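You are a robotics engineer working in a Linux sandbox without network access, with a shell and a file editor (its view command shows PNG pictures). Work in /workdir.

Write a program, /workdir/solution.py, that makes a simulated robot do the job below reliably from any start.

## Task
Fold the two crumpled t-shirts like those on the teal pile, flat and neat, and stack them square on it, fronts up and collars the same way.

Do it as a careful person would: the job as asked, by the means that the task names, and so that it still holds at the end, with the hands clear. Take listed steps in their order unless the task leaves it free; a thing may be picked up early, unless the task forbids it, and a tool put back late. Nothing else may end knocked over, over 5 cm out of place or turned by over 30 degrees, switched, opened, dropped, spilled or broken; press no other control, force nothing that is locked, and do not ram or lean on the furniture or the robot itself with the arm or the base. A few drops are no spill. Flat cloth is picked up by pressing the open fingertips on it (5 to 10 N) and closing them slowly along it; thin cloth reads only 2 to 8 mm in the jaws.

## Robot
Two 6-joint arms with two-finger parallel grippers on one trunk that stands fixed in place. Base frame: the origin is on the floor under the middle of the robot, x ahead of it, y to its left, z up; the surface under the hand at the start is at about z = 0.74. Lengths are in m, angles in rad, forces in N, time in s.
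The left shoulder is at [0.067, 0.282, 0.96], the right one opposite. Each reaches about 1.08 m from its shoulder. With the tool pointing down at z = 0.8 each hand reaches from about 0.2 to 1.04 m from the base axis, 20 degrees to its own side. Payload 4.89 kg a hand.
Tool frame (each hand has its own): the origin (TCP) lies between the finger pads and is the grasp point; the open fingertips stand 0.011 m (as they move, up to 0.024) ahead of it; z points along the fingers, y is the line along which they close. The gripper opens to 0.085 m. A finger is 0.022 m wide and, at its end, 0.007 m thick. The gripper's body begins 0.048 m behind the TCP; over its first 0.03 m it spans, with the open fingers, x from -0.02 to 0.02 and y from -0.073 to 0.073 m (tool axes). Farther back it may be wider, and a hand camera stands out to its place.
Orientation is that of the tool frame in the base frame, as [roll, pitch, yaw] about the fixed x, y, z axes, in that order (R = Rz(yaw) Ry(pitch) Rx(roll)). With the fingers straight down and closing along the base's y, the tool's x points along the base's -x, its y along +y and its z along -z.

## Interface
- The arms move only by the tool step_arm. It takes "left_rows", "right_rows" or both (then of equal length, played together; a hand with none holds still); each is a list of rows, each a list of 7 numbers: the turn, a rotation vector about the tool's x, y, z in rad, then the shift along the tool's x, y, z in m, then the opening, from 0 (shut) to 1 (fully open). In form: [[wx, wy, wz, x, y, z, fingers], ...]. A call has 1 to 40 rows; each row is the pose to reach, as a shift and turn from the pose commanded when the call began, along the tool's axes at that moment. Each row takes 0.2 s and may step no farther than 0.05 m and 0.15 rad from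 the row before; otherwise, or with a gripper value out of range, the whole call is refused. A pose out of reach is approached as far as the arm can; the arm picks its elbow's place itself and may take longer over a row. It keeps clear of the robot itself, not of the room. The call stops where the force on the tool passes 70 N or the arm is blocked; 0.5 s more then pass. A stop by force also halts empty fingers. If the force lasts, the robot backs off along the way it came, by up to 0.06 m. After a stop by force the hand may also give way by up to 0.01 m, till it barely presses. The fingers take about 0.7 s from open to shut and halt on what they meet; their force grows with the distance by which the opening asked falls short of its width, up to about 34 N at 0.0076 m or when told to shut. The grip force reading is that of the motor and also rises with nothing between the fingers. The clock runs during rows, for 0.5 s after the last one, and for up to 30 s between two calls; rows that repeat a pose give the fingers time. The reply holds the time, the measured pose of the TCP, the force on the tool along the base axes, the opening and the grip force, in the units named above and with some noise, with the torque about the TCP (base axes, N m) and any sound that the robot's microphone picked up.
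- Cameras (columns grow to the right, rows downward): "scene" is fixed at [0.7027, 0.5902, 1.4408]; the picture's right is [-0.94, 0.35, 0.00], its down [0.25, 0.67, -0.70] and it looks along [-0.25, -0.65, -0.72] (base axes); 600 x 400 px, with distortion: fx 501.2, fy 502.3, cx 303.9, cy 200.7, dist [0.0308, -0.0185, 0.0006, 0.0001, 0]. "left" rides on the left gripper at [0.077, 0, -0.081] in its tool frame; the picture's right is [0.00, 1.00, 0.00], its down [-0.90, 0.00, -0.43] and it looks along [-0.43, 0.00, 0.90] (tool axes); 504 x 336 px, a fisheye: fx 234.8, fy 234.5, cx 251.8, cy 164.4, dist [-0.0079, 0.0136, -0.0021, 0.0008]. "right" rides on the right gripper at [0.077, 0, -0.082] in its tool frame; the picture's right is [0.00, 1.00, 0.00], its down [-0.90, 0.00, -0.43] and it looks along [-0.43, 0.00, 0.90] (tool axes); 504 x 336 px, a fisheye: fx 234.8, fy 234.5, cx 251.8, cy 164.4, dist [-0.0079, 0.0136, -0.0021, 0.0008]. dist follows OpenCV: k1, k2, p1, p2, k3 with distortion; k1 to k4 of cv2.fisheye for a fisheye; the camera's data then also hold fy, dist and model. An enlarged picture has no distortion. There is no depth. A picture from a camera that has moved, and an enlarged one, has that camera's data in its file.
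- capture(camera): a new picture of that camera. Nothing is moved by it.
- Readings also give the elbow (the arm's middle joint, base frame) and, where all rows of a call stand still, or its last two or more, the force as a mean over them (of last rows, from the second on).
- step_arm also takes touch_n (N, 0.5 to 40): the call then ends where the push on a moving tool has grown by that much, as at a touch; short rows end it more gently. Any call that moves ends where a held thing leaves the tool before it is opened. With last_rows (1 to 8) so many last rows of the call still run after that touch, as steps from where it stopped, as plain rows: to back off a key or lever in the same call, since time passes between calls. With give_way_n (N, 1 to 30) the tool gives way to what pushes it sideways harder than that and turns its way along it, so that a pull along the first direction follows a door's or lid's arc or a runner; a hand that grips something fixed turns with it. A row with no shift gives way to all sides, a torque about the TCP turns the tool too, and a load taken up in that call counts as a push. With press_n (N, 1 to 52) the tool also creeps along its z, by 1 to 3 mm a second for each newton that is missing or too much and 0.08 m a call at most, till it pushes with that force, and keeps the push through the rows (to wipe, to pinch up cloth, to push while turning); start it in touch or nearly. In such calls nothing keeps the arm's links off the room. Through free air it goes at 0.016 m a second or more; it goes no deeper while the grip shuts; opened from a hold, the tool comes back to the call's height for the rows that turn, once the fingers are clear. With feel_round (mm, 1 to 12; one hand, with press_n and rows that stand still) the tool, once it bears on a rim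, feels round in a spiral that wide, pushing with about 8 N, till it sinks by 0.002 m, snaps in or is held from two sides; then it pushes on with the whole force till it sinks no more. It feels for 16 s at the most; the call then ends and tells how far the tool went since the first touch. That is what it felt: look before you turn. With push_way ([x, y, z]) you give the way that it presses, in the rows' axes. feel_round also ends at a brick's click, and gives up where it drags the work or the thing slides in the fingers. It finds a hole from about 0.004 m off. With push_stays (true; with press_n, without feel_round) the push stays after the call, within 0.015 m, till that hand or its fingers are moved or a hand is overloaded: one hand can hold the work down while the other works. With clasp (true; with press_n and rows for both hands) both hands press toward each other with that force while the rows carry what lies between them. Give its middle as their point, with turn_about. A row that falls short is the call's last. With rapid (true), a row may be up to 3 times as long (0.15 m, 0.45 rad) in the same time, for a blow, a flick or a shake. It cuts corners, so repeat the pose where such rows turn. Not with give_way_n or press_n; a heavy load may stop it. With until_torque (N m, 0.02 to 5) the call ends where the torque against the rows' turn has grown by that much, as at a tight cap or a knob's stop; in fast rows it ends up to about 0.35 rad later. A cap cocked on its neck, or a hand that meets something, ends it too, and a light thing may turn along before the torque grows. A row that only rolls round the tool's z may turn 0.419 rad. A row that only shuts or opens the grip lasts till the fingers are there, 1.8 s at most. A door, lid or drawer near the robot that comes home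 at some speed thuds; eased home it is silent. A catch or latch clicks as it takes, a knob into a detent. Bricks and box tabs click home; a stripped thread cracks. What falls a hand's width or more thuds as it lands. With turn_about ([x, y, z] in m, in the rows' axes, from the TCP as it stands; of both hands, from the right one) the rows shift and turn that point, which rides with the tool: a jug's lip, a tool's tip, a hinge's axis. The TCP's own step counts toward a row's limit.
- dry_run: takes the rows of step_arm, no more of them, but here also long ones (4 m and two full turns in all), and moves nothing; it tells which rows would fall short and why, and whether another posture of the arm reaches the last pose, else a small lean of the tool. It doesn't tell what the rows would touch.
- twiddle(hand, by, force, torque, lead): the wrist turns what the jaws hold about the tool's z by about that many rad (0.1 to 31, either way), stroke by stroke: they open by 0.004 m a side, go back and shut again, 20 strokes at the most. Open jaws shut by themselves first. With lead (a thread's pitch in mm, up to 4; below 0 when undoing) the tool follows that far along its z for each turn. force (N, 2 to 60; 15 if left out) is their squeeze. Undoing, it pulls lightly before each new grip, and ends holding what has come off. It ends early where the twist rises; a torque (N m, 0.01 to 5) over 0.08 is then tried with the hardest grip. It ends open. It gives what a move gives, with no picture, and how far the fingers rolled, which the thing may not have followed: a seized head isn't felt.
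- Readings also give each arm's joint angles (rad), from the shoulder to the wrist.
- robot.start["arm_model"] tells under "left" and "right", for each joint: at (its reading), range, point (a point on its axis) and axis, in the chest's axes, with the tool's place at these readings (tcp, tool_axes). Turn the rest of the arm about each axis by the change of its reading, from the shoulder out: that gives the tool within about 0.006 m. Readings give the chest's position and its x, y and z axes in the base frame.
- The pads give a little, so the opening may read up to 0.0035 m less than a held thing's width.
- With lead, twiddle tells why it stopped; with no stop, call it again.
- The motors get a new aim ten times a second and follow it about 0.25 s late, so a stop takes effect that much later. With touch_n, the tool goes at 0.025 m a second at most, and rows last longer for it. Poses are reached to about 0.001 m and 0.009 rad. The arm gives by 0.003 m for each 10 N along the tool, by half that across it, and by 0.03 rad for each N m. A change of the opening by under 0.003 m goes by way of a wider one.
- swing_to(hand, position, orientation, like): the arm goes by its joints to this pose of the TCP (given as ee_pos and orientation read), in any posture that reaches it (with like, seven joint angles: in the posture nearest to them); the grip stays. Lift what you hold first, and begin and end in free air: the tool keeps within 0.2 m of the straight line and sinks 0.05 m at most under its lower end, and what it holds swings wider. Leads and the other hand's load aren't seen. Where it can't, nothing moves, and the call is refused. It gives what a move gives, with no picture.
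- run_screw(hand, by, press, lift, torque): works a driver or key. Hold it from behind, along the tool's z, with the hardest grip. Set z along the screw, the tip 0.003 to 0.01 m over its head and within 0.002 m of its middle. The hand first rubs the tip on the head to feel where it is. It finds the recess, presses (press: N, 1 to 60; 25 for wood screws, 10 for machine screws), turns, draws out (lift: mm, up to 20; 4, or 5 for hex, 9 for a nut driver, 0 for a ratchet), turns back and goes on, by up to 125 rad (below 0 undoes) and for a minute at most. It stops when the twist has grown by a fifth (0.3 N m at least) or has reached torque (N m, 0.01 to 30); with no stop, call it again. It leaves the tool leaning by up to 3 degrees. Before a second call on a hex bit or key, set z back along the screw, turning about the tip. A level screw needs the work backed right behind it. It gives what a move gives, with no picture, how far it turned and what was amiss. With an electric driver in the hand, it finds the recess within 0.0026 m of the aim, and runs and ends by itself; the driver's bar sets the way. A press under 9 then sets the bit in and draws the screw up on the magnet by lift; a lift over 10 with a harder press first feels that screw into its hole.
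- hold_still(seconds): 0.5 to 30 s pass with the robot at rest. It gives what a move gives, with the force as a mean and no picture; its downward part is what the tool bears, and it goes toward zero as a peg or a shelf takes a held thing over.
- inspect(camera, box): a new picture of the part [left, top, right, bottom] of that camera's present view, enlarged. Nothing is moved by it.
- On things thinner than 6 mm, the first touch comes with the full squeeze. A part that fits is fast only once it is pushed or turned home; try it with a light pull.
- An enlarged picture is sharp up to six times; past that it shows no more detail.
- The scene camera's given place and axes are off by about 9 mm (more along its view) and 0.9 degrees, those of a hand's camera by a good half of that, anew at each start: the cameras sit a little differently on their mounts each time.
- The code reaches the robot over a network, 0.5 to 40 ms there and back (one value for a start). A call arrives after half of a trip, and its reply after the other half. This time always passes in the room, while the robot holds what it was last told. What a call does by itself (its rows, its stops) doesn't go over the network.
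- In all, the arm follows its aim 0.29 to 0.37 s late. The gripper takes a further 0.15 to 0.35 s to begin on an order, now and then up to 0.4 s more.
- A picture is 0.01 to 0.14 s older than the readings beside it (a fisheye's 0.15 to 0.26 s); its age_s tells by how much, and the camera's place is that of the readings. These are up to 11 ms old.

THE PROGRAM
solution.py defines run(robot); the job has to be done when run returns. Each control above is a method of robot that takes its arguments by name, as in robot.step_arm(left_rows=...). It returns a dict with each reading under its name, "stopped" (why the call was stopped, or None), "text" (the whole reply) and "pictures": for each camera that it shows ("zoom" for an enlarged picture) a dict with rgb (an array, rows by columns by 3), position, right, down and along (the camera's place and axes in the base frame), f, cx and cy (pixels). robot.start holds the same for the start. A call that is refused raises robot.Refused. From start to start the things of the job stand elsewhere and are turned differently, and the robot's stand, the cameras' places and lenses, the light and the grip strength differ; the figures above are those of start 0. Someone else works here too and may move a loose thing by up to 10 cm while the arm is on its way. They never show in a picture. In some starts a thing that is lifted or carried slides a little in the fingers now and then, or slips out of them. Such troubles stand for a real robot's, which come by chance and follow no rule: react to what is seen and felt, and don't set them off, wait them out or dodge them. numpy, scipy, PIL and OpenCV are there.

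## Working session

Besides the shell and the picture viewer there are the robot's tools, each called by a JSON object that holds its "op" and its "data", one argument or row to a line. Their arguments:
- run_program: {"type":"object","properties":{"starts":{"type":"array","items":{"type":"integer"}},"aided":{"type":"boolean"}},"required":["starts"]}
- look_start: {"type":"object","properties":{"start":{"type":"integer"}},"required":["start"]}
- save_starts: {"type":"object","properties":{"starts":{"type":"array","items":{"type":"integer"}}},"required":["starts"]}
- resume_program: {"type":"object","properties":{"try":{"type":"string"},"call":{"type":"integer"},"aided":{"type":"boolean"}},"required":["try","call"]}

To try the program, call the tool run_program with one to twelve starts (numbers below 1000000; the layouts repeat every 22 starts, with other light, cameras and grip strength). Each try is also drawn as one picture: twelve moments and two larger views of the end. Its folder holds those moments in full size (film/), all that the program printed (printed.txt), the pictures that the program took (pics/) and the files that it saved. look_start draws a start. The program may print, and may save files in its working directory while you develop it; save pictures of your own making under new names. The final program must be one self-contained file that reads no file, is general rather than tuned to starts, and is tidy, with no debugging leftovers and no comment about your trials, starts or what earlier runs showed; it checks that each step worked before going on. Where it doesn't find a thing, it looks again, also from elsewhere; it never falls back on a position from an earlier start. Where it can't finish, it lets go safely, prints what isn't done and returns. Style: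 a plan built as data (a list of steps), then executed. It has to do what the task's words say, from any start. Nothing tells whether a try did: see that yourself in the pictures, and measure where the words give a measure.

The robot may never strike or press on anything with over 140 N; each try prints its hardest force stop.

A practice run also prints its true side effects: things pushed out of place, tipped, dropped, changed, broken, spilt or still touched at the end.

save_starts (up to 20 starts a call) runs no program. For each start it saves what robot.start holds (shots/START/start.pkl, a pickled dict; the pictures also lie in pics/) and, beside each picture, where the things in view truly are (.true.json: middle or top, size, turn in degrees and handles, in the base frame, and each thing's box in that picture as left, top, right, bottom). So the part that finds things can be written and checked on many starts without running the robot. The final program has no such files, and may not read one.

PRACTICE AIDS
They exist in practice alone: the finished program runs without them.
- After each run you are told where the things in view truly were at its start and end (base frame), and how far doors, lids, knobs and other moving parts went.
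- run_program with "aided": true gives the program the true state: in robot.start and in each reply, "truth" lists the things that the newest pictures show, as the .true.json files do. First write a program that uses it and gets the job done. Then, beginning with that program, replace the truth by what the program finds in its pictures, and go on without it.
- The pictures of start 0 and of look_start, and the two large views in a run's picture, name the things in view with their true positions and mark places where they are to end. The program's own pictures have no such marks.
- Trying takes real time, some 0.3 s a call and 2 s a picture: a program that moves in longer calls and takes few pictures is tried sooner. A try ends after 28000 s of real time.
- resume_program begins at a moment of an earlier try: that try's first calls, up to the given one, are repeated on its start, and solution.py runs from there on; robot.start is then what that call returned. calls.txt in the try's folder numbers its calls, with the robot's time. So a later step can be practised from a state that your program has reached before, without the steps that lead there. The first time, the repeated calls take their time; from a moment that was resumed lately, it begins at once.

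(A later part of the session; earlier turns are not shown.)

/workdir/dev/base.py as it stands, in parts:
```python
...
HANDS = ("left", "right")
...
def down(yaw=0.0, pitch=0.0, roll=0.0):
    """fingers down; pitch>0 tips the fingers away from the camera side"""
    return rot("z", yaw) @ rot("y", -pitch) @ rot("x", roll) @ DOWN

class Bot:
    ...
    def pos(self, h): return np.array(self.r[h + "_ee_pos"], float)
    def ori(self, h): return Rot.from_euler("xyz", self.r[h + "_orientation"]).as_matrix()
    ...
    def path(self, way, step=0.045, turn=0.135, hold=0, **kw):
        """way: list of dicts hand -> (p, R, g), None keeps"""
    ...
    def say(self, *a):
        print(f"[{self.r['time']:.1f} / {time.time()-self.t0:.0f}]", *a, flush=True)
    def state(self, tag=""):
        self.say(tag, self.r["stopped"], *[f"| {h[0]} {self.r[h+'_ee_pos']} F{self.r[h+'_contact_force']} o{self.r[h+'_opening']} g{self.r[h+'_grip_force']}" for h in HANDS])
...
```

{"op": "run_program", "data": {
  "starts": [0],
  "aided": true
}}

```text
start 0: the program crashed; ended at 1 s after 2 calls; force stops 0; side effects: none; picture: runs/002_start0/film.png
truly, at the start (base frame, m): orange t-shirt middle [0.715, 0.226, 0.774], its own corners (two of the hem, then the upper outer ends) [[0.632, 0.208, 0.742], [0.702, 0.229, 0.741], [0.765, 0.129, 0.741], [0.65, 0.287, 0.741]], the middle of its top edge [0.794, 0.212, 0.745], 19% lying open; green t-shirt middle [0.68, -0.065, 0.779], its own corners (two of the hem, then the upper outer ends) [[0.685, -0.111, 0.741], [0.655, -0.068, 0.742], [0.67, 0.021, 0.749], [0.743, -0.103, 0.741]], the middle of its top edge [0.659, -0.042, 0.813], 17% lying open; folded class t-shirt middle [0.48, -0.34, 0.771], turned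 -89.0 degrees; folded class t-shirt middle [0.49, -0.336, 0.75], turned -91.0 degrees
truly, at the end (base frame, m): orange t-shirt middle [0.715, 0.226, 0.774], its own corners (two of the hem, then the upper outer ends) [[0.632, 0.208, 0.742], [0.702, 0.229, 0.741], [0.765, 0.129, 0.741], [0.65, 0.287, 0.741]], the middle of its top edge [0.794, 0.212, 0.745], 19% lying open; green t-shirt middle [0.68, -0.065, 0.779], its own corners (two of the hem, then the upper outer ends) [[0.685, -0.111, 0.741], [0.655, -0.068, 0.742], [0.67, 0.021, 0.749], [0.743, -0.103, 0.741]], the middle of its top edge [0.659, -0.042, 0.813], 17% lying open
s', 'truth', 'pictures', 'arm_model']) [{'name': 'orange t-shirt', 'centre': [0.715, 0.226, 0.774], 'corners': [[0.63, 0.3, 0.751], [0.703, 0.137, 0.745], [0.801, 0.147, 0.755], [0.749, 0.305, 0.748]], 'top_z': 0.852, 'own_corners': [[0.632, 0.208, 0.742], [0.702, 0.229, 0.741], [0.765, 0.129, 0.741], [0.65, 0.287, 0.741]], 'lies_open': 0.19, 'neck': [0.794, 0.212, 0.745]}, {'name': 'green t-shirt', 'centre': [0.68, -0.065, 0.779], 'corners': [[0.586, -0.052, 0.75], [0.697, -0.154, 0.746], [0.778, -0.074, 0.75], [0.674, 0.035, 0.757]], 'top_z': 0.865, 'own_corners': [[0.685, -0.111, 0.741], [0.655, -0.068, 0.742], [0.67, 0.021, 0.749], [0.743, -0.103, 0.741]], 'lies_open': 0.17, 'neck': [0.659, -0.042, 0.813]}, {'name': 'folded class t-shirt', 'centre': [0.48, -0.34, 0.771], 'size': [0.189, 0.229, 0.021], 'yaw': -89.0, 'tilt': 0, 'foot_top_z': [0.761, 0.782]}, {'name': 'folded class t-shirt', 'centre': [0.49, -0.336, 0.75], 'size': [0.189, 0.229, 0.021], 'yaw': -91.0, 'tilt': 0, 'foot_top_z': [0.738, 0.762]}]
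[1.3 / 2] up None | l [0.5519, 0.3022, 1.2536] F[-0.2, -0.2, 0.1] o0.0853 g0.1 | r [0.5486, -0.2507, 1.2494] F[0.0, 0.2, 0.1] o0.085 g0.0
time: 1.3
left_ee_pos: [0.5519, 0.3022, 1.2536]
left_orientation: [3.138, -0.34, -3.141]
left_contact_force: [-0.2, -0.2, 0.1]
left_torque: [0.0, 0.0, 0.0]
left_opening: 0.0853
left_grip_force: 0.1
left_joint angles: [-0.028, 0.264, 0.0, 0.929, 0.852, 1.583, -0.026]
left_elbow: [0.1701, 0.4153, 1.3689]
right_ee_pos: [0.5486, -0.2507, 1.2494]
right_orientation: [3.141, -0.34, 3.141]
right_contact_force: [0.0, 0.2, 0.1]
right_torque: [0.01, -0.05, -0.02]
right_opening: 0.085
right_grip_force: 0.0
right_joint angles: [0.061, 0.283, 0.0, 0.916, 0.859, 1.55, 0.058]
right_elbow: [0.1791, -0.4076, 1.368]
left joints allow a turn about the tool's z of: [2.967, -2.967]
right joints allow a turn about the tool's z of: [2.967, -2.967]
chest position: [0.0005, -0.0003, 0.96]
chest axes: [[1.0, -0.0001, -0.0004], [0.0001, 1.0, 0.0001], [0.0004, -0.0001, 1.0]]
dict_keys([])
Traceback (most recent call last):
  File "solution.py", line 75, in run
    r = robot.capture(camera=c); b.say("cap", r["pictures"].keys(), r["time"])
                                                                    ~^^^^^^^^
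KeyError: 'time'
```

```bash
cd /workdir; sed -i 's/, r\["time"\])/, r.keys())/' dev/e1.py; cat dev/base.py dev/e1.py > solution.py
```

```text
(no output)
```

{"op": "run_program", "data": {
  "starts": [0],
  "aided": true
}}

```text
start 0: the program ran to its end; ended at 15 s after 15 calls; force stops 0; side effects: tee orange is still touched; picture: runs/003_start0/film.png
truly, at the start (base frame, m): orange t-shirt middle [0.715, 0.226, 0.774], its own corners (two of the hem, then the upper outer ends) [[0.632, 0.208, 0.742], [0.702, 0.229, 0.741], [0.765, 0.129, 0.741], [0.65, 0.287, 0.741]], the middle of its top edge [0.794, 0.212, 0.745], 19% lying open; green t-shirt middle [0.68, -0.065, 0.779], its own corners (two of the hem, then the upper outer ends) [[0.685, -0.111, 0.741], [0.655, -0.068, 0.742], [0.67, 0.021, 0.749], [0.743, -0.103, 0.741]], the middle of its top edge [0.659, -0.042, 0.813], 17% lying open; folded class t-shirt middle [0.48, -0.34, 0.771], turned -89.0 degrees; folded class t-shirt middle [0.49, -0.336, 0.75], turned -91.0 degrees
truly, at the end (base frame, m): orange t-shirt middle [0.596, 0.206, 1.254], its own corners (two of the hem, then the upper outer ends) [[0.551, 0.163, 1.22], [0.586, 0.19, 1.255], [0.715, 0.169, 1.15], [0.518, 0.186, 1.124]], the middle of its top edge [0.607, 0.218, 1.12], 14% lying open; green t-shirt middle [0.68, -0.065, 0.779], its own corners (two of the hem, then the upper outer ends) [[0.685, -0.111, 0.741], [0.655, -0.068, 0.742], [0.67, 0.021, 0.749], [0.743, -0.103, 0.741]], the middle of its top edge [0.659, -0.042, 0.813], 17% lying open; folded class t-shirt middle [0.48, -0.34, 0.771], turned -89.0 degrees; folded class t-shirt middle [0.49, -0.336, 0.75], turned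 -91.0 degrees
0.086]
left_elbow: [0.3182, 0.3912, 1.2987]
right_ee_pos: [0.4464, -0.2956, 1.205]
right_orientation: [3.141, -0.431, -3.14]
right_contact_force: [-0.3, -0.1, -0.2]
right_mean force: [0.04, -0.07, 0.07]
right_torque: [0.03, -0.01, -0.01]
right_opening: 0.085
right_grip_force: 0.1
right_joint angles: [-0.019, 0.026, 0.0, 1.335, 0.929, 1.58, -0.019]
right_elbow: [0.0704, -0.415, 1.385]
left joints allow a turn about the tool's z of: [3.142, -2.967]
chest position: [0.0002, -0.0002, 0.96]
chest axes: [[1.0, 0.0, 0.0], [0.0, 1.0, 0.0], [0.0, 0.0, 1.0]]
[12.1 / 96] lifted None | l [0.5999, 0.2032, 1.3908] F[-0.5, -0.2, -0.8] o0.0063 g19.5 | r [0.5524, -0.2969, 1.0939] F[-0.3, -0.3, -0.2] o0.085 g0.0
     {'name': 'orange t-shirt', 'centre': [0.596, 0.204, 1.254], 'corners': [[0.512, 0.15, 1.213], [0.721, 0.155, 1.163], [0.723, 0.17, 1.169], [0.544, 0.28, 1.136]], 'top_z': 1.397, 'own_corners': [[0.545, 0.164, 1.222], [0.587, 0.189, 1.256], [0.714, 0.163, 1.151], [0.519, 0.182, 1.125]], 'lies_open': 0.13, 'neck': [0.606, 0.216, 1.12]}
     {'name': 'green t-shirt', 'centre': [0.68, -0.065, 0.779], 'corners': [[0.586, -0.052, 0.75], [0.697, -0.154, 0.746], [0.778, -0.074, 0.75], [0.674, 0.035, 0.757]], 'top_z': 0.865, 'own_corners': [[0.685, -0.111, 0.741], [0.655, -0.068, 0.742], [0.67, 0.021, 0.749], [0.743, -0.103, 0.741]], 'lies_open': 0.17, 'neck': [0.659, -0.042, 0.813]}
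     {'name': 'orange t-shirt', 'centre': [0.596, 0.204, 1.254], 'corners': [[0.513, 0.15, 1.213], [0.721, 0.155, 1.162], [0.723, 0.171, 1.169], [0.544, 0.28, 1.136]], 'top_z': 1.396, 'own_corners': [[0.545, 0.164, 1.222], [0.587, 0.189, 1.256], [0.714, 0.163, 1.15], [0.518, 0.182, 1.125]], 'lies_open': 0.13, 'neck': [0.606, 0.216, 1.12]}
     {'name': 'green t-shirt', 'centre': [0.68, -0.065, 0.779], 'corners': [[0.586, -0.052, 0.75], [0.697, -0.154, 0.746], [0.778, -0.074, 0.75], [0.674, 0.035, 0.757]], 'top_z': 0.865, 'own_corners': [[0.685, -0.111, 0.741], [0.655, -0.068, 0.742], [0.67, 0.021, 0.749], [0.743, -0.103, 0.741]], 'lies_open': 0.17, 'neck': [0.659, -0.042, 0.813]}
[12.1 / 102] insp {'position': array([ 0.5528, -0.4032,  1.059 ]), 'right': array([-1.    ,  0.0042, -0.0017]), 'down': array([-0.0017, -0.0065,  1.    ]), 'along': array([0.0042, 1.    , 0.0065]), 'f': 279.2, 'cx': 251.4, 'cy': 243.6, 'age_s': 0.167, 'rgb': (504, 504, 3)}
[14.7 / 118] held None | l [0.5991, 0.2035, 1.3905] F[0.3, 1.9, -0.3] o0.0063 g19.9 | r [0.5521, -0.2968, 1.0939] F[-0.2, 0.1, 0.3] o0.085 g0.0
```

```bash
cd /workdir; ls -R runs | head -70
```

```text
runs:
002_start0
003_start0

runs/002_start0:
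calls.txt
film
film.png
pics
printed.txt
solution.py

runs/002_start0/film:
00_0s.png
01_0s.png
02_0s.png
03_0s.png
04_0s.png
05_0s.png
06_1s.png
07_1s.png
08_1s.png
09_1s.png
10_1s.png
11_1s.png

runs/002_start0/pics:
000_left.json
000_left.png
000_right.json
000_right.png
000_scene.json
000_scene.png
002_left.json
002_left.png

runs/003_start0:
calls.txt
film
film.png
pics
printed.txt
solution.py

runs/003_start0/film:
00_0s.png
01_0s.png
02_5s.png
03_5s.png
04_5s.png
05_12s.png
06_12s.png
07_12s.png
08_12s.png
09_12s.png
10_15s.png
11_15s.png

runs/003_start0/pics:
000_left.json
000_left.png
000_right.json
000_right.png
000_scene.json
000_scene.png
002_left.json
002_left.png
003_right.json
003_right.png
004_zoom.json
```

View /workdir/runs/003_start0/film.png

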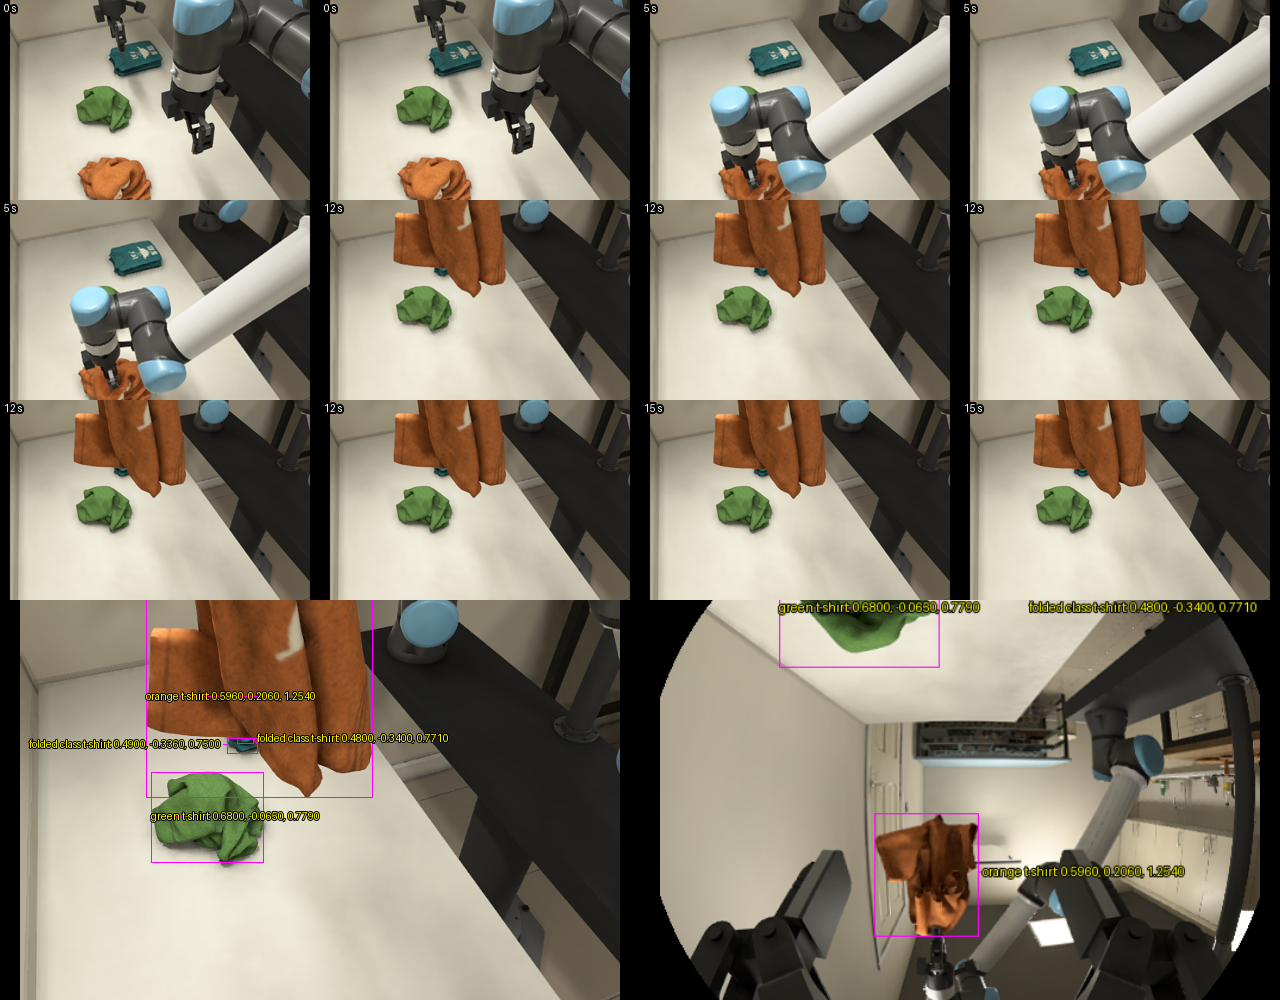

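```bash
cd /workdir; cat runs/003_start0/calls.txt | cut -c1-150; grep '^\[' runs/003_start0/printed.txt | cut -c1-250; ls runs/003_start0/pics; cat > dev/mont.py <<'EOF'
import sys
from PIL import Image, ImageDraw
import os
def mont(files, out, cols=3, w=504):
    ims=[Image.open(f).convert('RGB') for f in files]
    ims=[im.resize((w,int(im.height*w/im.width))) if im.width!=w else im for im in ims]
    rows=[ims[i:i+cols] for i in range(0,len(ims),cols)]
    H=sum(max(i.height for i in r) for r in rows)
    W=Image.new('RGB',(w*min(cols,len(ims)),H)); y=0;k=0
    d=ImageDraw.Draw(W)
    for r in rows:
        for j,im in enumerate(r):
            W.paste(im,(j*w,y)); t=os.path.basename(files[k]); d.rectangle([j*w,y,j*w+7*len(t),y+12],fill=(0,0,0)); d.text((j*w+2,y),t,fill=(255,255,0)); k+=1
        y+=max(i.height for i in r)
    W.save(out)
if __name__=='__main__':
    mont(sys.argv[4:],sys.argv[1],int(sys.argv[2]),int(sys.argv[3]))
EOF
python3 dev/mont.py m.png 3 504 $(ls runs/003_start0/pics/*.png | grep -v 000_)
```

```text
1 1.3 s step_arm
2 1.3 s capture
3 1.3 s capture
4 1.4 s inspect
5 1.4 s inspect
6 2.7 s step_arm
7 2.7 s inspect
8 4.2 s step_arm
9 5.5 s step_arm
10 8.2 s step_arm
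11 12.1 s step_arm
12 12.1 s capture
13 12.1 s capture
14 12.1 s inspect
15 14.7 s hold_still
[0.0 / 0] start None | l [0.5401, 0.3107, 1.0256] F[-0.1, 0.0, 0.0] o0.0853 g0.0 | r [0.5874, -0.1078, 1.0083] F[0.2, 0.0, -0.9] o0.085 g0.0
[1.3 / 2] up None | l [0.5519, 0.3022, 1.2536] F[-0.2, -0.2, 0.1] o0.0853 g0.1 | r [0.5486, -0.2507, 1.2494] F[0.0, 0.2, 0.1] o0.085 g0.0
[1.3 / 4] cap dict_keys(['left']) dict_keys(['stopped', 'text', 'taken', 'truth', 'pictures'])
[1.3 / 5] cap dict_keys(['right']) dict_keys(['stopped', 'text', 'taken', 'truth', 'pictures'])
[1.3 / 6] insp {'position': array([ 0.5043, -0.251 ,  1.3521]), 'right': array([-4.e-04,  1.e+00,  1.e-04]), 'down': array([9.948e-01, 4.000e-04, 1.017e-01]), 'along': array([ 1.017e-01,  1.000e-04, -9.948e-01]), 'f': 619.5, 'cx': 423.1, 'cy': 335.4,
[1.3 / 7] insp {'position': array([ 0.5041, -0.2512,  1.3522]), 'right': array([-1.e-04,  1.e+00, -2.e-04]), 'down': array([9.950e-01, 1.000e-04, 1.004e-01]), 'along': array([ 1.004e-01, -1.000e-04, -9.950e-01]), 'f': 176.9, 'cx': 251.3, 'cy': 244.2,
[2.7 / 10] insp {'position': array([ 0.4174, -0.3466,  1.1093]), 'right': array([2.7e-03, 1.0e+00, 2.0e-04]), 'down': array([ 1.    , -0.0027, -0.0054]), 'along': array([-5.4e-03,  2.0e-04, -1.0e+00]), 'f': 384.0, 'cx': 251.3, 'cy': 282.8, 'age_s': 0
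[4.2 / 12] above None | l [0.7122, 0.2205, 0.9163] F[0.0, -0.1, 0.2] o0.0506 g0.1 | r [0.4468, -0.296, 1.2046] F[-0.3, -0.2, -0.4] o0.085 g0.0
[5.5 / 21] in None | l [0.7164, 0.229, 0.8191] F[0.3, -1.0, 1.2] o0.0506 g0.1 | r [0.4465, -0.2956, 1.205] F[-0.7, 0.4, 0.0] o0.085 g0.1
[8.2 / 55] shut None | l [0.7164, 0.2291, 0.819] F[0.2, -0.5, -0.3] o0.0063 g19.7 | r [0.4464, -0.2956, 1.205] F[-0.3, -0.1, -0.2] o0.085 g0.1
[12.1 / 96] lifted None | l [0.5999, 0.2032, 1.3908] F[-0.5, -0.2, -0.8] o0.0063 g19.5 | r [0.5524, -0.2969, 1.0939] F[-0.3, -0.3, -0.2] o0.085 g0.0
[12.1 / 102] insp {'position': array([ 0.5528, -0.4032,  1.059 ]), 'right': array([-1.    ,  0.0042, -0.0017]), 'down': array([-0.0017, -0.0065,  1.    ]), 'along': array([0.0042, 1.    , 0.0065]), 'f': 279.2, 'cx': 251.4, 'cy': 243.6, 'age_s': 0.167
[14.7 / 118] held None | l [0.5991, 0.2035, 1.3905] F[0.3, 1.9, -0.3] o0.0063 g19.9 | r [0.5521, -0.2968, 1.0939] F[-0.2, 0.1, 0.3] o0.085 g0.0
000_left.json
000_left.png
000_right.json
000_right.png
000_scene.json
000_scene.png
002_left.json
002_left.png
003_right.json
003_right.png
004_zoom.json
004_zoom.png
005_zoom.json
005_zoom.png
007_zoom.json
007_zoom.png
014_right.json
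014_right.png
015_scene.json
015_scene.png
016_zoom.json
016_zoom.png
```

View /workdir/m.png

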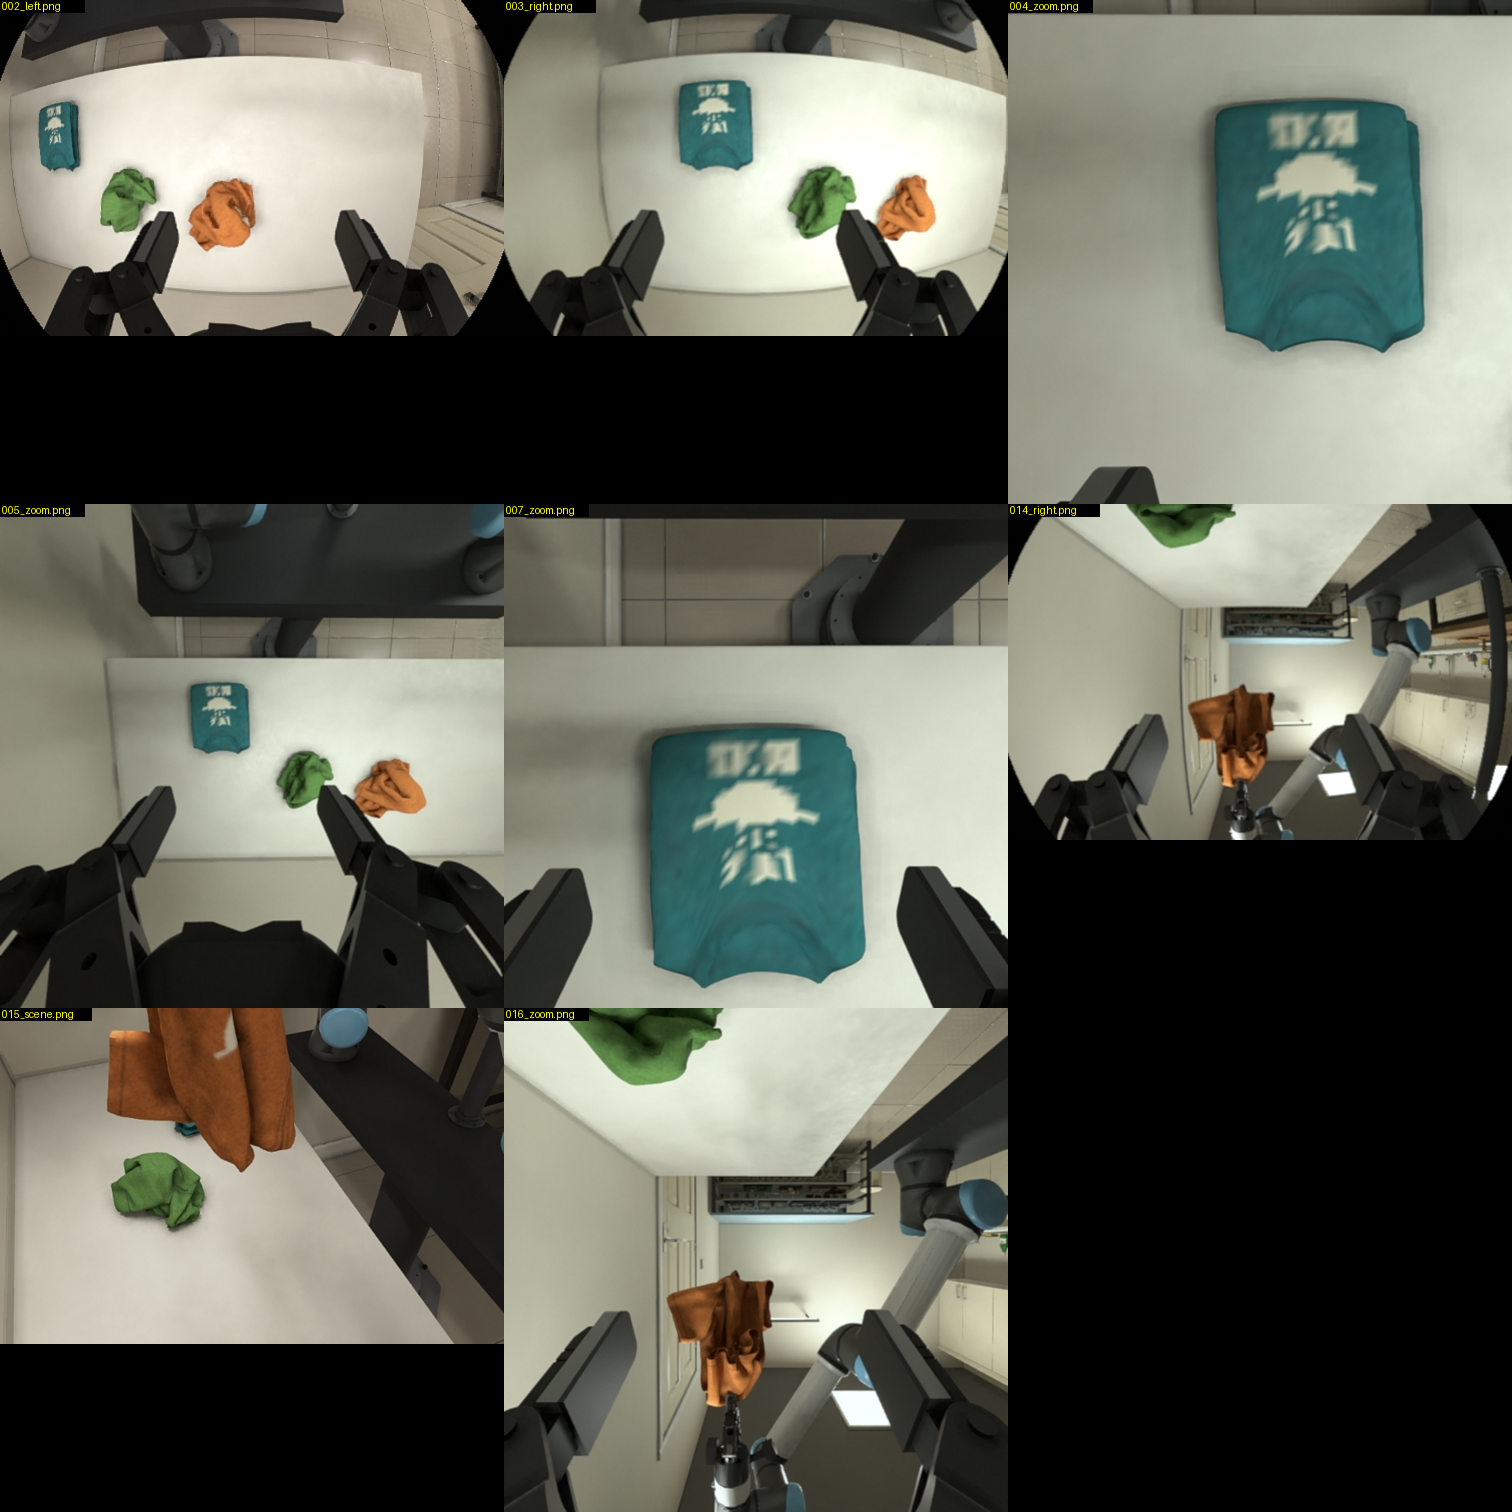

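```bash
cd /workdir; cat > dev/vis.py <<'EOF'
import json
import numpy as np, cv2

def project(pic, P):
    P = np.asarray(P, float)
    d = P - np.asarray(pic["position"])
    x, y, z = d @ np.asarray(pic["right"]), d @ np.asarray(pic["down"]), d @ np.asarray(pic["along"])
    f, fy = pic["f"], pic.get("fy", pic["f"])
    k = pic.get("dist")
    if pic.get("model") == "fisheye":
        r = np.hypot(x, y) + 1e-12
        th = np.arctan2(r, z); t2 = th * th
        s = th * (1 + t2 * (k[0] + t2 * (k[1] + t2 * (k[2] + t2 * k[3])))) / r
        return np.stack([pic["cx"] + f * x * s, pic["cy"] + fy * y * s], -1)
    z = np.maximum(z, 1e-6)
    x, y = x / z, y / z
    if k is not None:
        r2 = x * x + y * y
        s = 1 + r2 * (k[0] + r2 * (k[1] + r2 * k[4]))
        x, y = x * s + 2 * k[2] * x * y + k[3] * (r2 + 2 * x * x), y * s + k[2] * (r2 + 2 * y * y) + 2 * k[3] * x * y
    return np.stack([pic["cx"] + f * x, pic["cy"] + fy * y], -1)

def load(path):
    p = json.load(open(path.replace(".png", ".json")))
    p["rgb"] = cv2.imread(path)[:, :, ::-1].copy()
    return p

def ortho(pic, x0, x1, y0, y1, z, res=0.002):
    """rows: x from x1 down to x0; cols: y from y1 down to y0 (robot at the bottom)"""
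    X, Y = np.meshgrid(np.arange(x1, x0, -res), np.arange(y1, y0, -res), indexing="ij")
    uv = project(pic, np.stack([X, Y, np.full_like(X, z)], -1)).astype(np.float32)
    return cv2.remap(pic["rgb"], uv[..., 0], uv[..., 1], cv2.INTER_LINEAR)

def grid(im, x0, x1, y0, y1, res=0.002):
    im = im.copy()
    for x in np.arange(np.ceil(x0 * 10) / 10, x1, 0.1):
        r = int(round((x1 - x) / res)); im[r:r+1, ::3] = (0, 0, 255); cv2.putText(im, f"{x:.1f}", (0, r), 0, 0.4, (255, 0, 0))
    for y in np.arange(np.ceil(y0 * 10) / 10, y1, 0.1):
        c = int(round((y1 - y) / res)); im[::3, c:c+1] = (0, 0, 255); cv2.putText(im, f"{y:.1f}", (c, 10), 0, 0.4, (255, 0, 0))
    return im
EOF
python3 -c "
import sys; sys.path.insert(0,'dev')
from vis import *
B=(0.1,1.2,-0.9,1.1)
o=[grid(ortho(load('runs/003_start0/pics/'+f),*B,0.74),*B) for f in ['002_left.png','003_right.png']]
cv2.imwrite('m.png',np.vstack(o)[:,:,::-1])
"; cat runs/003_start0/pics/004_zoom.json; grep -n "robot\b\|taken" runs/003_start0/printed.txt | head
```

```text
{"position": [0.5043, -0.251, 1.3521], "right": [-0.0004, 1.0, 0.0001], "down": [0.9948, 0.0004, 0.1017], "along": [0.1017, 0.0001, -0.9948], "f": 619.5, "cx": 423.1, "cy": 335.4, "age_s": 0.193}26:[1.3 / 4] cap dict_keys(['left']) dict_keys(['stopped', 'text', 'taken', 'truth', 'pictures'])
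27:[1.3 / 5] cap dict_keys(['right']) dict_keys(['stopped', 'text', 'taken', 'truth', 'pictures'])
```

View /workdir/m.png

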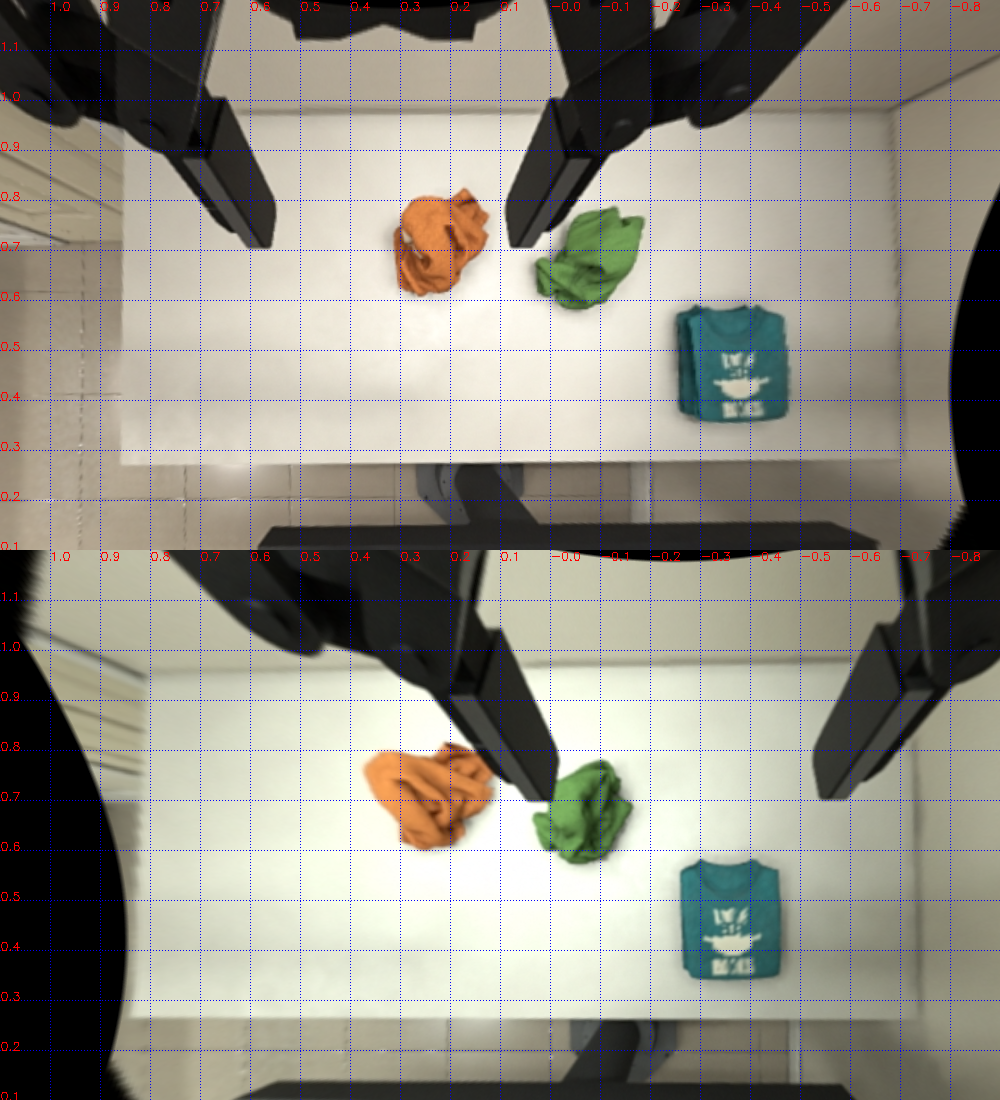

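```bash
cd /workdir; cat > dev/e2lib.py <<'EOF'
TABLE = 0.74
BASE = {"left": np.array([0.06, 0.42]), "right": np.array([0.06, -0.42])}
SIDE = {"left": 1, "right": -1}
OTHER = {"left": "right", "right": "left"}
RES = 0.002
BOX = (0.1, 1.25, -0.95, 1.0)

def unit(v):
    v = np.asarray(v, float); return v / (np.linalg.norm(v) + 1e-12)

def reach_pose(h, p, yaw, tmin=0):
    p = np.asarray(p, float)
    d = p[:2] - BASE[h]; rr = np.linalg.norm(d)
    r = np.sqrt(max(rr ** 2 - 0.133 ** 2, 1e-4))
    az = np.arctan2(d[1], d[0]) + SIDE[h] * np.arcsin(min(0.133 / rr, 1))
    for t in np.radians(np.arange(tmin, 91, 1.0)):
        if np.hypot(r - 0.242 * np.sin(t) - 0.1 * np.cos(t), p[2] + 0.242 * np.cos(t) - 0.1 * np.sin(t) - 0.96) < 0.785: break
    return Rot.from_rotvec(t * np.array([np.sin(az), -np.cos(az), 0])).as_matrix() @ down(yaw)

def segment(rgb):
    f = cv2.GaussianBlur(rgb, (3, 3), 0).astype(np.float32) + 1
    mx, mn = f.max(2), f.min(2)
    pale = (mx > np.percentile(mx, 55)) & (mn > 0.6 * mx)
    w = np.median(f[pale], 0)
    n = f / w
    r, g, b = n[..., 0], n[..., 1], n[..., 2]
    lit = n.max(2) > 0.10
    return {"orange": lit & (r > 1.45 * g) & (r > 2.0 * b), "green": lit & (g > 1.15 * r) & (g > 1.45 * b),
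            "teal": lit & (g > 1.5 * r) & (b > 1.5 * r)}

def to_xy(cr):
    cr = np.asarray(cr, float); return np.stack([BOX[1] - cr[..., 1] * RES, BOX[3] - cr[..., 0] * RES], -1)
def to_px(xy):
    xy = np.asarray(xy, float); return np.stack([(BOX[3] - xy[..., 1]) / RES, (BOX[1] - xy[..., 0]) / RES], -1)

class Job(Bot):
    n = 0
    def __init__(self, robot):
        super().__init__(robot)
        self.yaw = {h: float((np.degrees(np.arctan2(-self.ori(h)[0, 1], self.ori(h)[1, 1])))) for h in HANDS}
    def at(self, h, p, yaw=None, g=None, tmin=0):
        if yaw is not None: self.yaw[h] = yaw
        return (np.array(p, float), reach_pose(h, p, self.yaw[h], tmin), g)
    def fast(self, way, **kw):
        return self.path(way, step=kw.pop("step", 0.13), turn=0.4, rapid=True, **kw)
    def rest(self, h):
        return self.at(h, [0.4, SIDE[h] * 0.55, 1.1], 0)
    def look(self, h, c, colour, tag, both=True):
        p = [min(c[0] - 0.02, 0.62), c[1], 1.24]
        self.yaw[h] = 0
        w = {h: (p, down(0, -8), 1.0)}
        if both: w[OTHER[h]] = self.rest(OTHER[h])
        self.fast([w], hold=1)
        r = self.robot.capture(camera=h); pic = r["pictures"][h]
        self.T = {t["name"].split()[0]: t for t in r.get("truth", [])}
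        im = ortho(pic, *BOX, TABLE + 0.005)
        m = segment(pic["rgb"])[colour].astype(np.uint8) * 255
        m = ortho({**pic, "rgb": m}, *BOX, TABLE + 0.005) > 127
        m = cv2.morphologyEx(m.astype(np.uint8), cv2.MORPH_CLOSE, np.ones((5, 5), np.uint8))
        cs, _ = cv2.findContours(m, cv2.RETR_EXTERNAL, cv2.CHAIN_APPROX_NONE)
        cs = [k for k in cs if cv2.contourArea(k) > 1500]
        k = min(cs, key=lambda k: np.linalg.norm(to_xy(k[:, 0]).mean(0) - c[:2]))
        out = grid(im, *BOX)
        cv2.drawContours(out, [k], -1, (255, 0, 255), 1)
        t = self.T.get(colour)
        if t:
            for lab, q in zip(["h0", "h1", "s0", "s1", "n"], t["own_corners"] + [t["neck"]]):
                u = tuple(int(v) for v in to_px(q[:2])); cv2.circle(out, u, 3, (0, 0, 255), -1); cv2.putText(out, lab, (u[0] + 4, u[1]), 0, 0.5, (0, 0, 160), 1)
            self.say(tag, "open", t["lies_open"], "top", t["top_z"], t["own_corners"], t["neck"])
        Job.n += 1
        u = to_px(c[:2]).astype(int)
        cv2.imwrite(f"o{Job.n:02d}_{tag}.png", out[:, max(0, u[0] - 300):u[0] + 300, ::-1])
        return to_xy(k[:, 0])
    def near_yaw(self, h, close_dir):
        y = np.degrees(np.arctan2(close_dir[1], close_dir[0])) - 90
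        return (y + 90) % 180 - 90
    def pinch(self, spots, g=0.55, force=7):
        """spots: hand -> (xy, closing direction)"""
        for h, (p, d) in spots.items(): self.yaw[h] = self.near_yaw(h, d)
        self.fast([{h: self.at(h, [*p, TABLE + 0.12], g=g) for h, (p, d) in spots.items()},
                   {"step": 0.05, **{h: self.at(h, [*p, TABLE + 0.032], g=g) for h, (p, d) in spots.items()}}])
        self.state("over")
        self.path([{"n": 3, **{h: (None, None, g) for h in spots}}, {"n": 5, **{h: (None, None, 0.0) for h in spots}}], hold=1, press_n=force)
        self.state("pinched")
    def release(self, hands, g=0.6):
        self.path([{"n": 2, **{h: (None, None, g) for h in hands}}, {"n": 2, **{h: (None, None, g) for h in hands}}, {h: self.at(h, self.pos(h) + [0, 0, 0.09]) for h in hands}])
    def lay_out(self, h, a, b, yaw=None):
        u = unit(np.subtract(b, a))
        p = self.pos(h)
        self.fast([{h: self.at(h, p + [0, 0, 0.2])}, {h: self.at(h, [*a, 1.42], yaw)}], step=0.1, hold=2)
        self.state("high")
        o = OTHER[h]
        self.robot.capture(camera="scene")
        self.fast([{h: self.at(h, [*a, 1.36])}, {h: self.at(h, [*(b - 0.06 * u), 0.81])}, {"step": 0.04, h: self.at(h, [*b, 0.78])}], step=0.09)
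        self.state("laid")

def tip(C, u, inset=0.018):
    s = C @ u
    t = C[s > s.max() - 0.004].mean(0)
    near = C[np.linalg.norm(C - t, axis=1) < 0.04]
    inward = unit(near.mean(0) - t)
    if inward @ u > -0.3: inward = -u
    return t + inset * inward, np.array([-inward[1], inward[0]])
EOF
cat > dev/e2.py <<'EOF'
def run(robot):
    b = Job(robot)
    b.fast([{"left": ([0.55, 0.3, 1.2], down(0, -10), 1.0), "right": ([0.55, -0.25, 1.2], down(0, -10), 1.0)}])
    T = {t["name"].split()[0]: t for t in robot.capture(camera="right")["truth"]}
    pile = np.array(T["folded"]["centre"][:2]); o = np.array(T["orange"]["centre"]); g = np.array(T["green"]["centre"])
    print(pile, o, g)
    # park green behind the pile
    park = pile + [0.33, -0.15]
    b.fast([{"right": b.at("right", [g[0], g[1], 0.93], 0, 0.7), "left": b.at("left", [o[0], o[1], 1.1], 0, 0.5)}])
    b.path([{"right": b.at("right", [g[0], g[1], 0.79])}, {"n": 1, "right": (None, None, 0.0)}])
    b.state("green")
    b.fast([{"right": b.at("right", [g[0], g[1], 1.05])}, {"right": b.at("right", [*park, 1.05])}, {"right": b.at("right", [*park, 0.83])}], step=0.1)
    b.release(["right"])
    b.fast([{"right": b.rest("right"), "left": b.at("left", [o[0], o[1], 0.9], 0, 0.5)}])
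    b.path([{"left": b.at("left", [o[0], o[1], 0.825])}, {"n": 1, "left": (None, None, 0.0)}])
    b.state("orange")
    x = pile[0] + 0.1
    A, B = np.array([x, pile[1] + 0.25]), np.array([x, pile[1] + 0.92])
    mid = (A + B) / 2
    for i in range(3):
        b.lay_out("left", A, B, 0)
        b.release(["left"])
        C = b.look("left", mid, "orange", f"line{i}")
        if i < 2:
            b.pinch({"left": tip(C, np.array([0, -1.0]))})
EOF
cat dev/base.py dev/vis.py dev/e2lib.py dev/e2.py > solution.py
```

```text
(no output)
```

{"op": "run_program", "data": {
  "starts": [0,1,4],
  "aided": true
}}

```text
start 0: the program ran to its end; ended at 62 s after 30 calls; force stops 0; side effects: none; picture: runs/004_start0/film.png
truly, at the start (base frame, m): orange t-shirt middle [0.715, 0.226, 0.774], its own corners (two of the hem, then the upper outer ends) [[0.632, 0.208, 0.742], [0.702, 0.229, 0.741], [0.765, 0.129, 0.741], [0.65, 0.287, 0.741]], the middle of its top edge [0.794, 0.212, 0.745], 19% lying open; green t-shirt middle [0.68, -0.065, 0.779], its own corners (two of the hem, then the upper outer ends) [[0.685, -0.111, 0.741], [0.655, -0.068, 0.742], [0.67, 0.021, 0.749], [0.743, -0.103, 0.741]], the middle of its top edge [0.659, -0.042, 0.813], 17% lying open; folded class t-shirt middle [0.48, -0.34, 0.771], turned -89.0 degrees; folded class t-shirt middle [0.49, -0.336, 0.75], turned -91.0 degrees
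truly, at the end (base frame, m): orange t-shirt middle [0.543, 0.362, 0.754], its own corners (two of the hem, then the upper outer ends) [[0.604, 0.57, 0.749], [0.595, 0.378, 0.741], [0.62, 0.189, 0.742], [0.55, 0.292, 0.773]], the middle of its top edge [0.471, 0.222, 0.747], 35% lying open; green t-shirt middle [0.812, -0.493, 0.773], its own corners (two of the hem, then the upper outer ends) [[0.8, -0.557, 0.747], [0.791, -0.498, 0.741], [0.778, -0.443, 0.741], [0.892, -0.503, 0.741]], the middle of its top edge [0.779, -0.489, 0.81], 16% lying open; folded class t-shirt middle [0.48, -0.34, 0.771], turned -89.0 degrees; folded class t-shirt middle [0.49, -0.336, 0.75], turned -91.0 degrees
[ 0.48 -0.34] [0.715 0.226 0.774] [ 0.68  -0.065  0.779]
[7.2 / 33] green None | l [0.7121, 0.2188, 1.1046] F[-0.6, -0.5, 0.5] o0.0427 g0.0 | r [0.6837, -0.0606, 0.7913] F[-0.2, 0.6, 1.9] o0.0096 g33.7
[18.6 / 104] orange None | l [0.7148, 0.2294, 0.826] F[-0.1, 0.4, -0.1] o0.0049 g34.1 | r [0.4022, -0.5466, 1.1003] F[-0.2, 0.3, 1.9] o0.0511 g0.1
[21.3 / 123] high None | l [0.5839, -0.0869, 1.4146] F[-0.2, -0.2, -0.5] o0.0049 g33.9 | r [0.402, -0.5469, 1.1003] F[1.0, 0.0, 0.2] o0.0511 g0.0
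[24.6 / 148] laid None | l [0.5824, 0.5791, 0.781] F[-0.4, -0.3, 2.6] o0.0049 g33.5 | r [0.4024, -0.5466, 1.1002] F[0.2, -0.3, -0.3] o0.0511 g0.1
[28.9 / 175] line0 open 0.28 top 0.795 [[0.51, 0.432, 0.782], [0.562, 0.478, 0.76], [0.677, 0.396, 0.741], [0.476, 0.376, 0.744]] [0.588, 0.371, 0.751]
[31.0 / 183] over None | l [0.6206, 0.385, 0.7687] F[0.1, -0.4, 0.7] o0.0467 g0.5 | r [0.3982, -0.5529, 1.1026] F[0.2, 0.3, -0.2] o0.0511 g0.0
[35.1 / 237] pinched None | l [0.6207, 0.3855, 0.7682] F[1.0, 0.3, 6.6] o0.004 g33.8 | r [0.3981, -0.5532, 1.1026] F[-0.2, 0.2, -0.2] o0.0511 g0.0
[38.0 / 269] high None | l [0.5814, -0.094, 1.4203] F[-0.4, 0.8, -0.8] o0.004 g34.2 | r [0.3981, -0.553, 1.1027] F[0.9, -0.1, 0.4] o0.0511 g0.2
[41.4 / 312] laid None | l [0.5795, 0.5847, 0.7781] F[-0.8, -1.5, 1.8] o0.004 g33.9 | r [0.3982, -0.5528, 1.1027] F[-0.1, 0.3, 0.2] o0.0511 g0.1
[45.6 / 350] line1 open 0.33 top 0.781 [[0.542, 0.16, 0.743], [0.496, 0.314, 0.742], [0.603, 0.57, 0.742], [0.549, 0.223, 0.78]] [0.616, 0.469, 0.742]
[47.7 / 356] over None | l [0.5511, 0.188, 0.7666] F[0.2, -0.1, 0.0] o0.0467 g0.0 | r [0.3998, -0.5503, 1.0992] F[0.1, 0.7, 0.3] o0.0511 g0.0
[51.4 / 396] pinched None | l [0.5513, 0.1881, 0.7662] F[0.4, 0.2, 5.7] o0.0038 g33.8 | r [0.3995, -0.5502, 1.0992] F[0.2, 0.9, 0.6] o0.0511 g0.1
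[54.1 / 433] high None | l [0.5826, -0.0879, 1.4165] F[0.7, 0.1, -0.5] o0.0038 g33.7 | r [0.3997, -0.5499, 1.0993] F[-0.2, 0.7, -0.2] o0.0511 g0.0
[57.4 / 467] laid None | l [0.5726, 0.578, 0.7812] F[-0.7, -1.2, 0.0] o0.0038 g33.6 | r [0.3998, -0.5498, 1.0993] F[-1.1, 0.0, -0.6] o0.0511 g0.1
[62.3 / 491] line2 open 0.35 top 0.791 [[0.604, 0.57, 0.749], [0.595, 0.378, 0.741], [0.62, 0.189, 0.742], [0.55, 0.292, 0.773]] [0.471, 0.222, 0.747]

start 1: the program crashed; ended at 1 s after 2 calls; force stops 0; side effects: none; picture: runs/004_start1/film.png
truly, at the start (base frame, m): orange t-shirt middle [0.619, 0.195, 0.774], its own corners (two of the hem, then the upper outer ends) [[0.538, 0.22, 0.742], [0.609, 0.203, 0.741], [0.615, 0.085, 0.741], [0.592, 0.279, 0.741]], the middle of its top edge [0.681, 0.144, 0.745], 18% lying open; green t-shirt middle [0.647, -0.168, 0.778], its own corners (two of the hem, then the upper outer ends) [[0.635, -0.214, 0.741], [0.622, -0.162, 0.742], [0.667, -0.085, 0.749], [0.693, -0.226, 0.741]], the middle of its top edge [0.635, -0.139, 0.813], 17% lying open; folded class t-shirt middle [0.48, -0.44, 0.771], turned -89.0 degrees; folded class t-shirt middle [0.49, -0.436, 0.75], turned -91.0 degrees
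truly, at the end (base frame, m): orange t-shirt middle [0.619, 0.195, 0.774], its own corners (two of the hem, then the upper outer ends) [[0.538, 0.22, 0.742], [0.609, 0.203, 0.741], [0.615, 0.085, 0.741], [0.592, 0.279, 0.741]], the middle of its top edge [0.681, 0.144, 0.745], 18% lying open; green t-shirt middle [0.647, -0.168, 0.778], its own corners (two of the hem, then the upper outer ends) [[0.635, -0.214, 0.741], [0.622, -0.162, 0.742], [0.667, -0.085, 0.749], [0.693, -0.226, 0.741]], the middle of its top edge [0.635, -0.139, 0.813], 17% lying open
Traceback (most recent call last):
  File "solution.py", line 216, in run
    pile = np.array(T["folded"]["centre"][:2]); o = np.array(T["orange"]["centre"]); g = np.array(T["green"]["centre"])
                    ~^^^^^^^^^^
KeyError: 'folded'

start 4: the program crashed; ended at 1 s after 2 calls; force stops 0; side effects: none; picture: runs/004_start4/film.png
truly, at the start (base frame, m): orange t-shirt middle [0.708, 0.199, 0.774], its own corners (two of the hem, then the upper outer ends) [[0.623, 0.199, 0.742], [0.696, 0.204, 0.741], [0.736, 0.093, 0.741], [0.658, 0.272, 0.741]], the middle of its top edge [0.783, 0.169, 0.745], 19% lying open; green t-shirt middle [0.709, -0.196, 0.778], its own corners (two of the hem, then the upper outer ends) [[0.715, -0.242, 0.741], [0.684, -0.199, 0.742], [0.697, -0.111, 0.749], [0.773, -0.233, 0.741]], the middle of its top edge [0.687, -0.174, 0.813], 17% lying open; folded class t-shirt middle [0.48, -0.44, 0.771], turned -89.0 degrees; folded class t-shirt middle [0.49, -0.436, 0.75], turned -91.0 degrees
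truly, at the end (base frame, m): orange t-shirt middle [0.708, 0.199, 0.774], its own corners (two of the hem, then the upper outer ends) [[0.623, 0.199, 0.742], [0.696, 0.204, 0.741], [0.736, 0.093, 0.741], [0.658, 0.272, 0.741]], the middle of its top edge [0.783, 0.169, 0.745], 19% lying open; green t-shirt middle [0.709, -0.196, 0.778], its own corners (two of the hem, then the upper outer ends) [[0.715, -0.242, 0.741], [0.684, -0.199, 0.742], [0.697, -0.111, 0.749], [0.773, -0.233, 0.741]], the middle of its top edge [0.687, -0.174, 0.813], 17% lying open
Traceback (most recent call last):
  File "solution.py", line 216, in run
    pile = np.array(T["folded"]["centre"][:2]); o = np.array(T["orange"]["centre"]); g = np.array(T["green"]["centre"])
                    ~^^^^^^^^^^
KeyError: 'folded'
```

```bash
cd /workdir; ls runs runs/004*
```

```text
runs:
002_start0
003_start0
004_start0
004_start1
004_start4

runs/004_start0:
calls.txt
film
film.png
o01_line0.png
o02_line1.png
o03_line2.png
pics
printed.txt
solution.py

runs/004_start1:
calls.txt
film
film.png
pics
printed.txt
solution.py

runs/004_start4:
calls.txt
film
film.png
pics
printed.txt
solution.py
```

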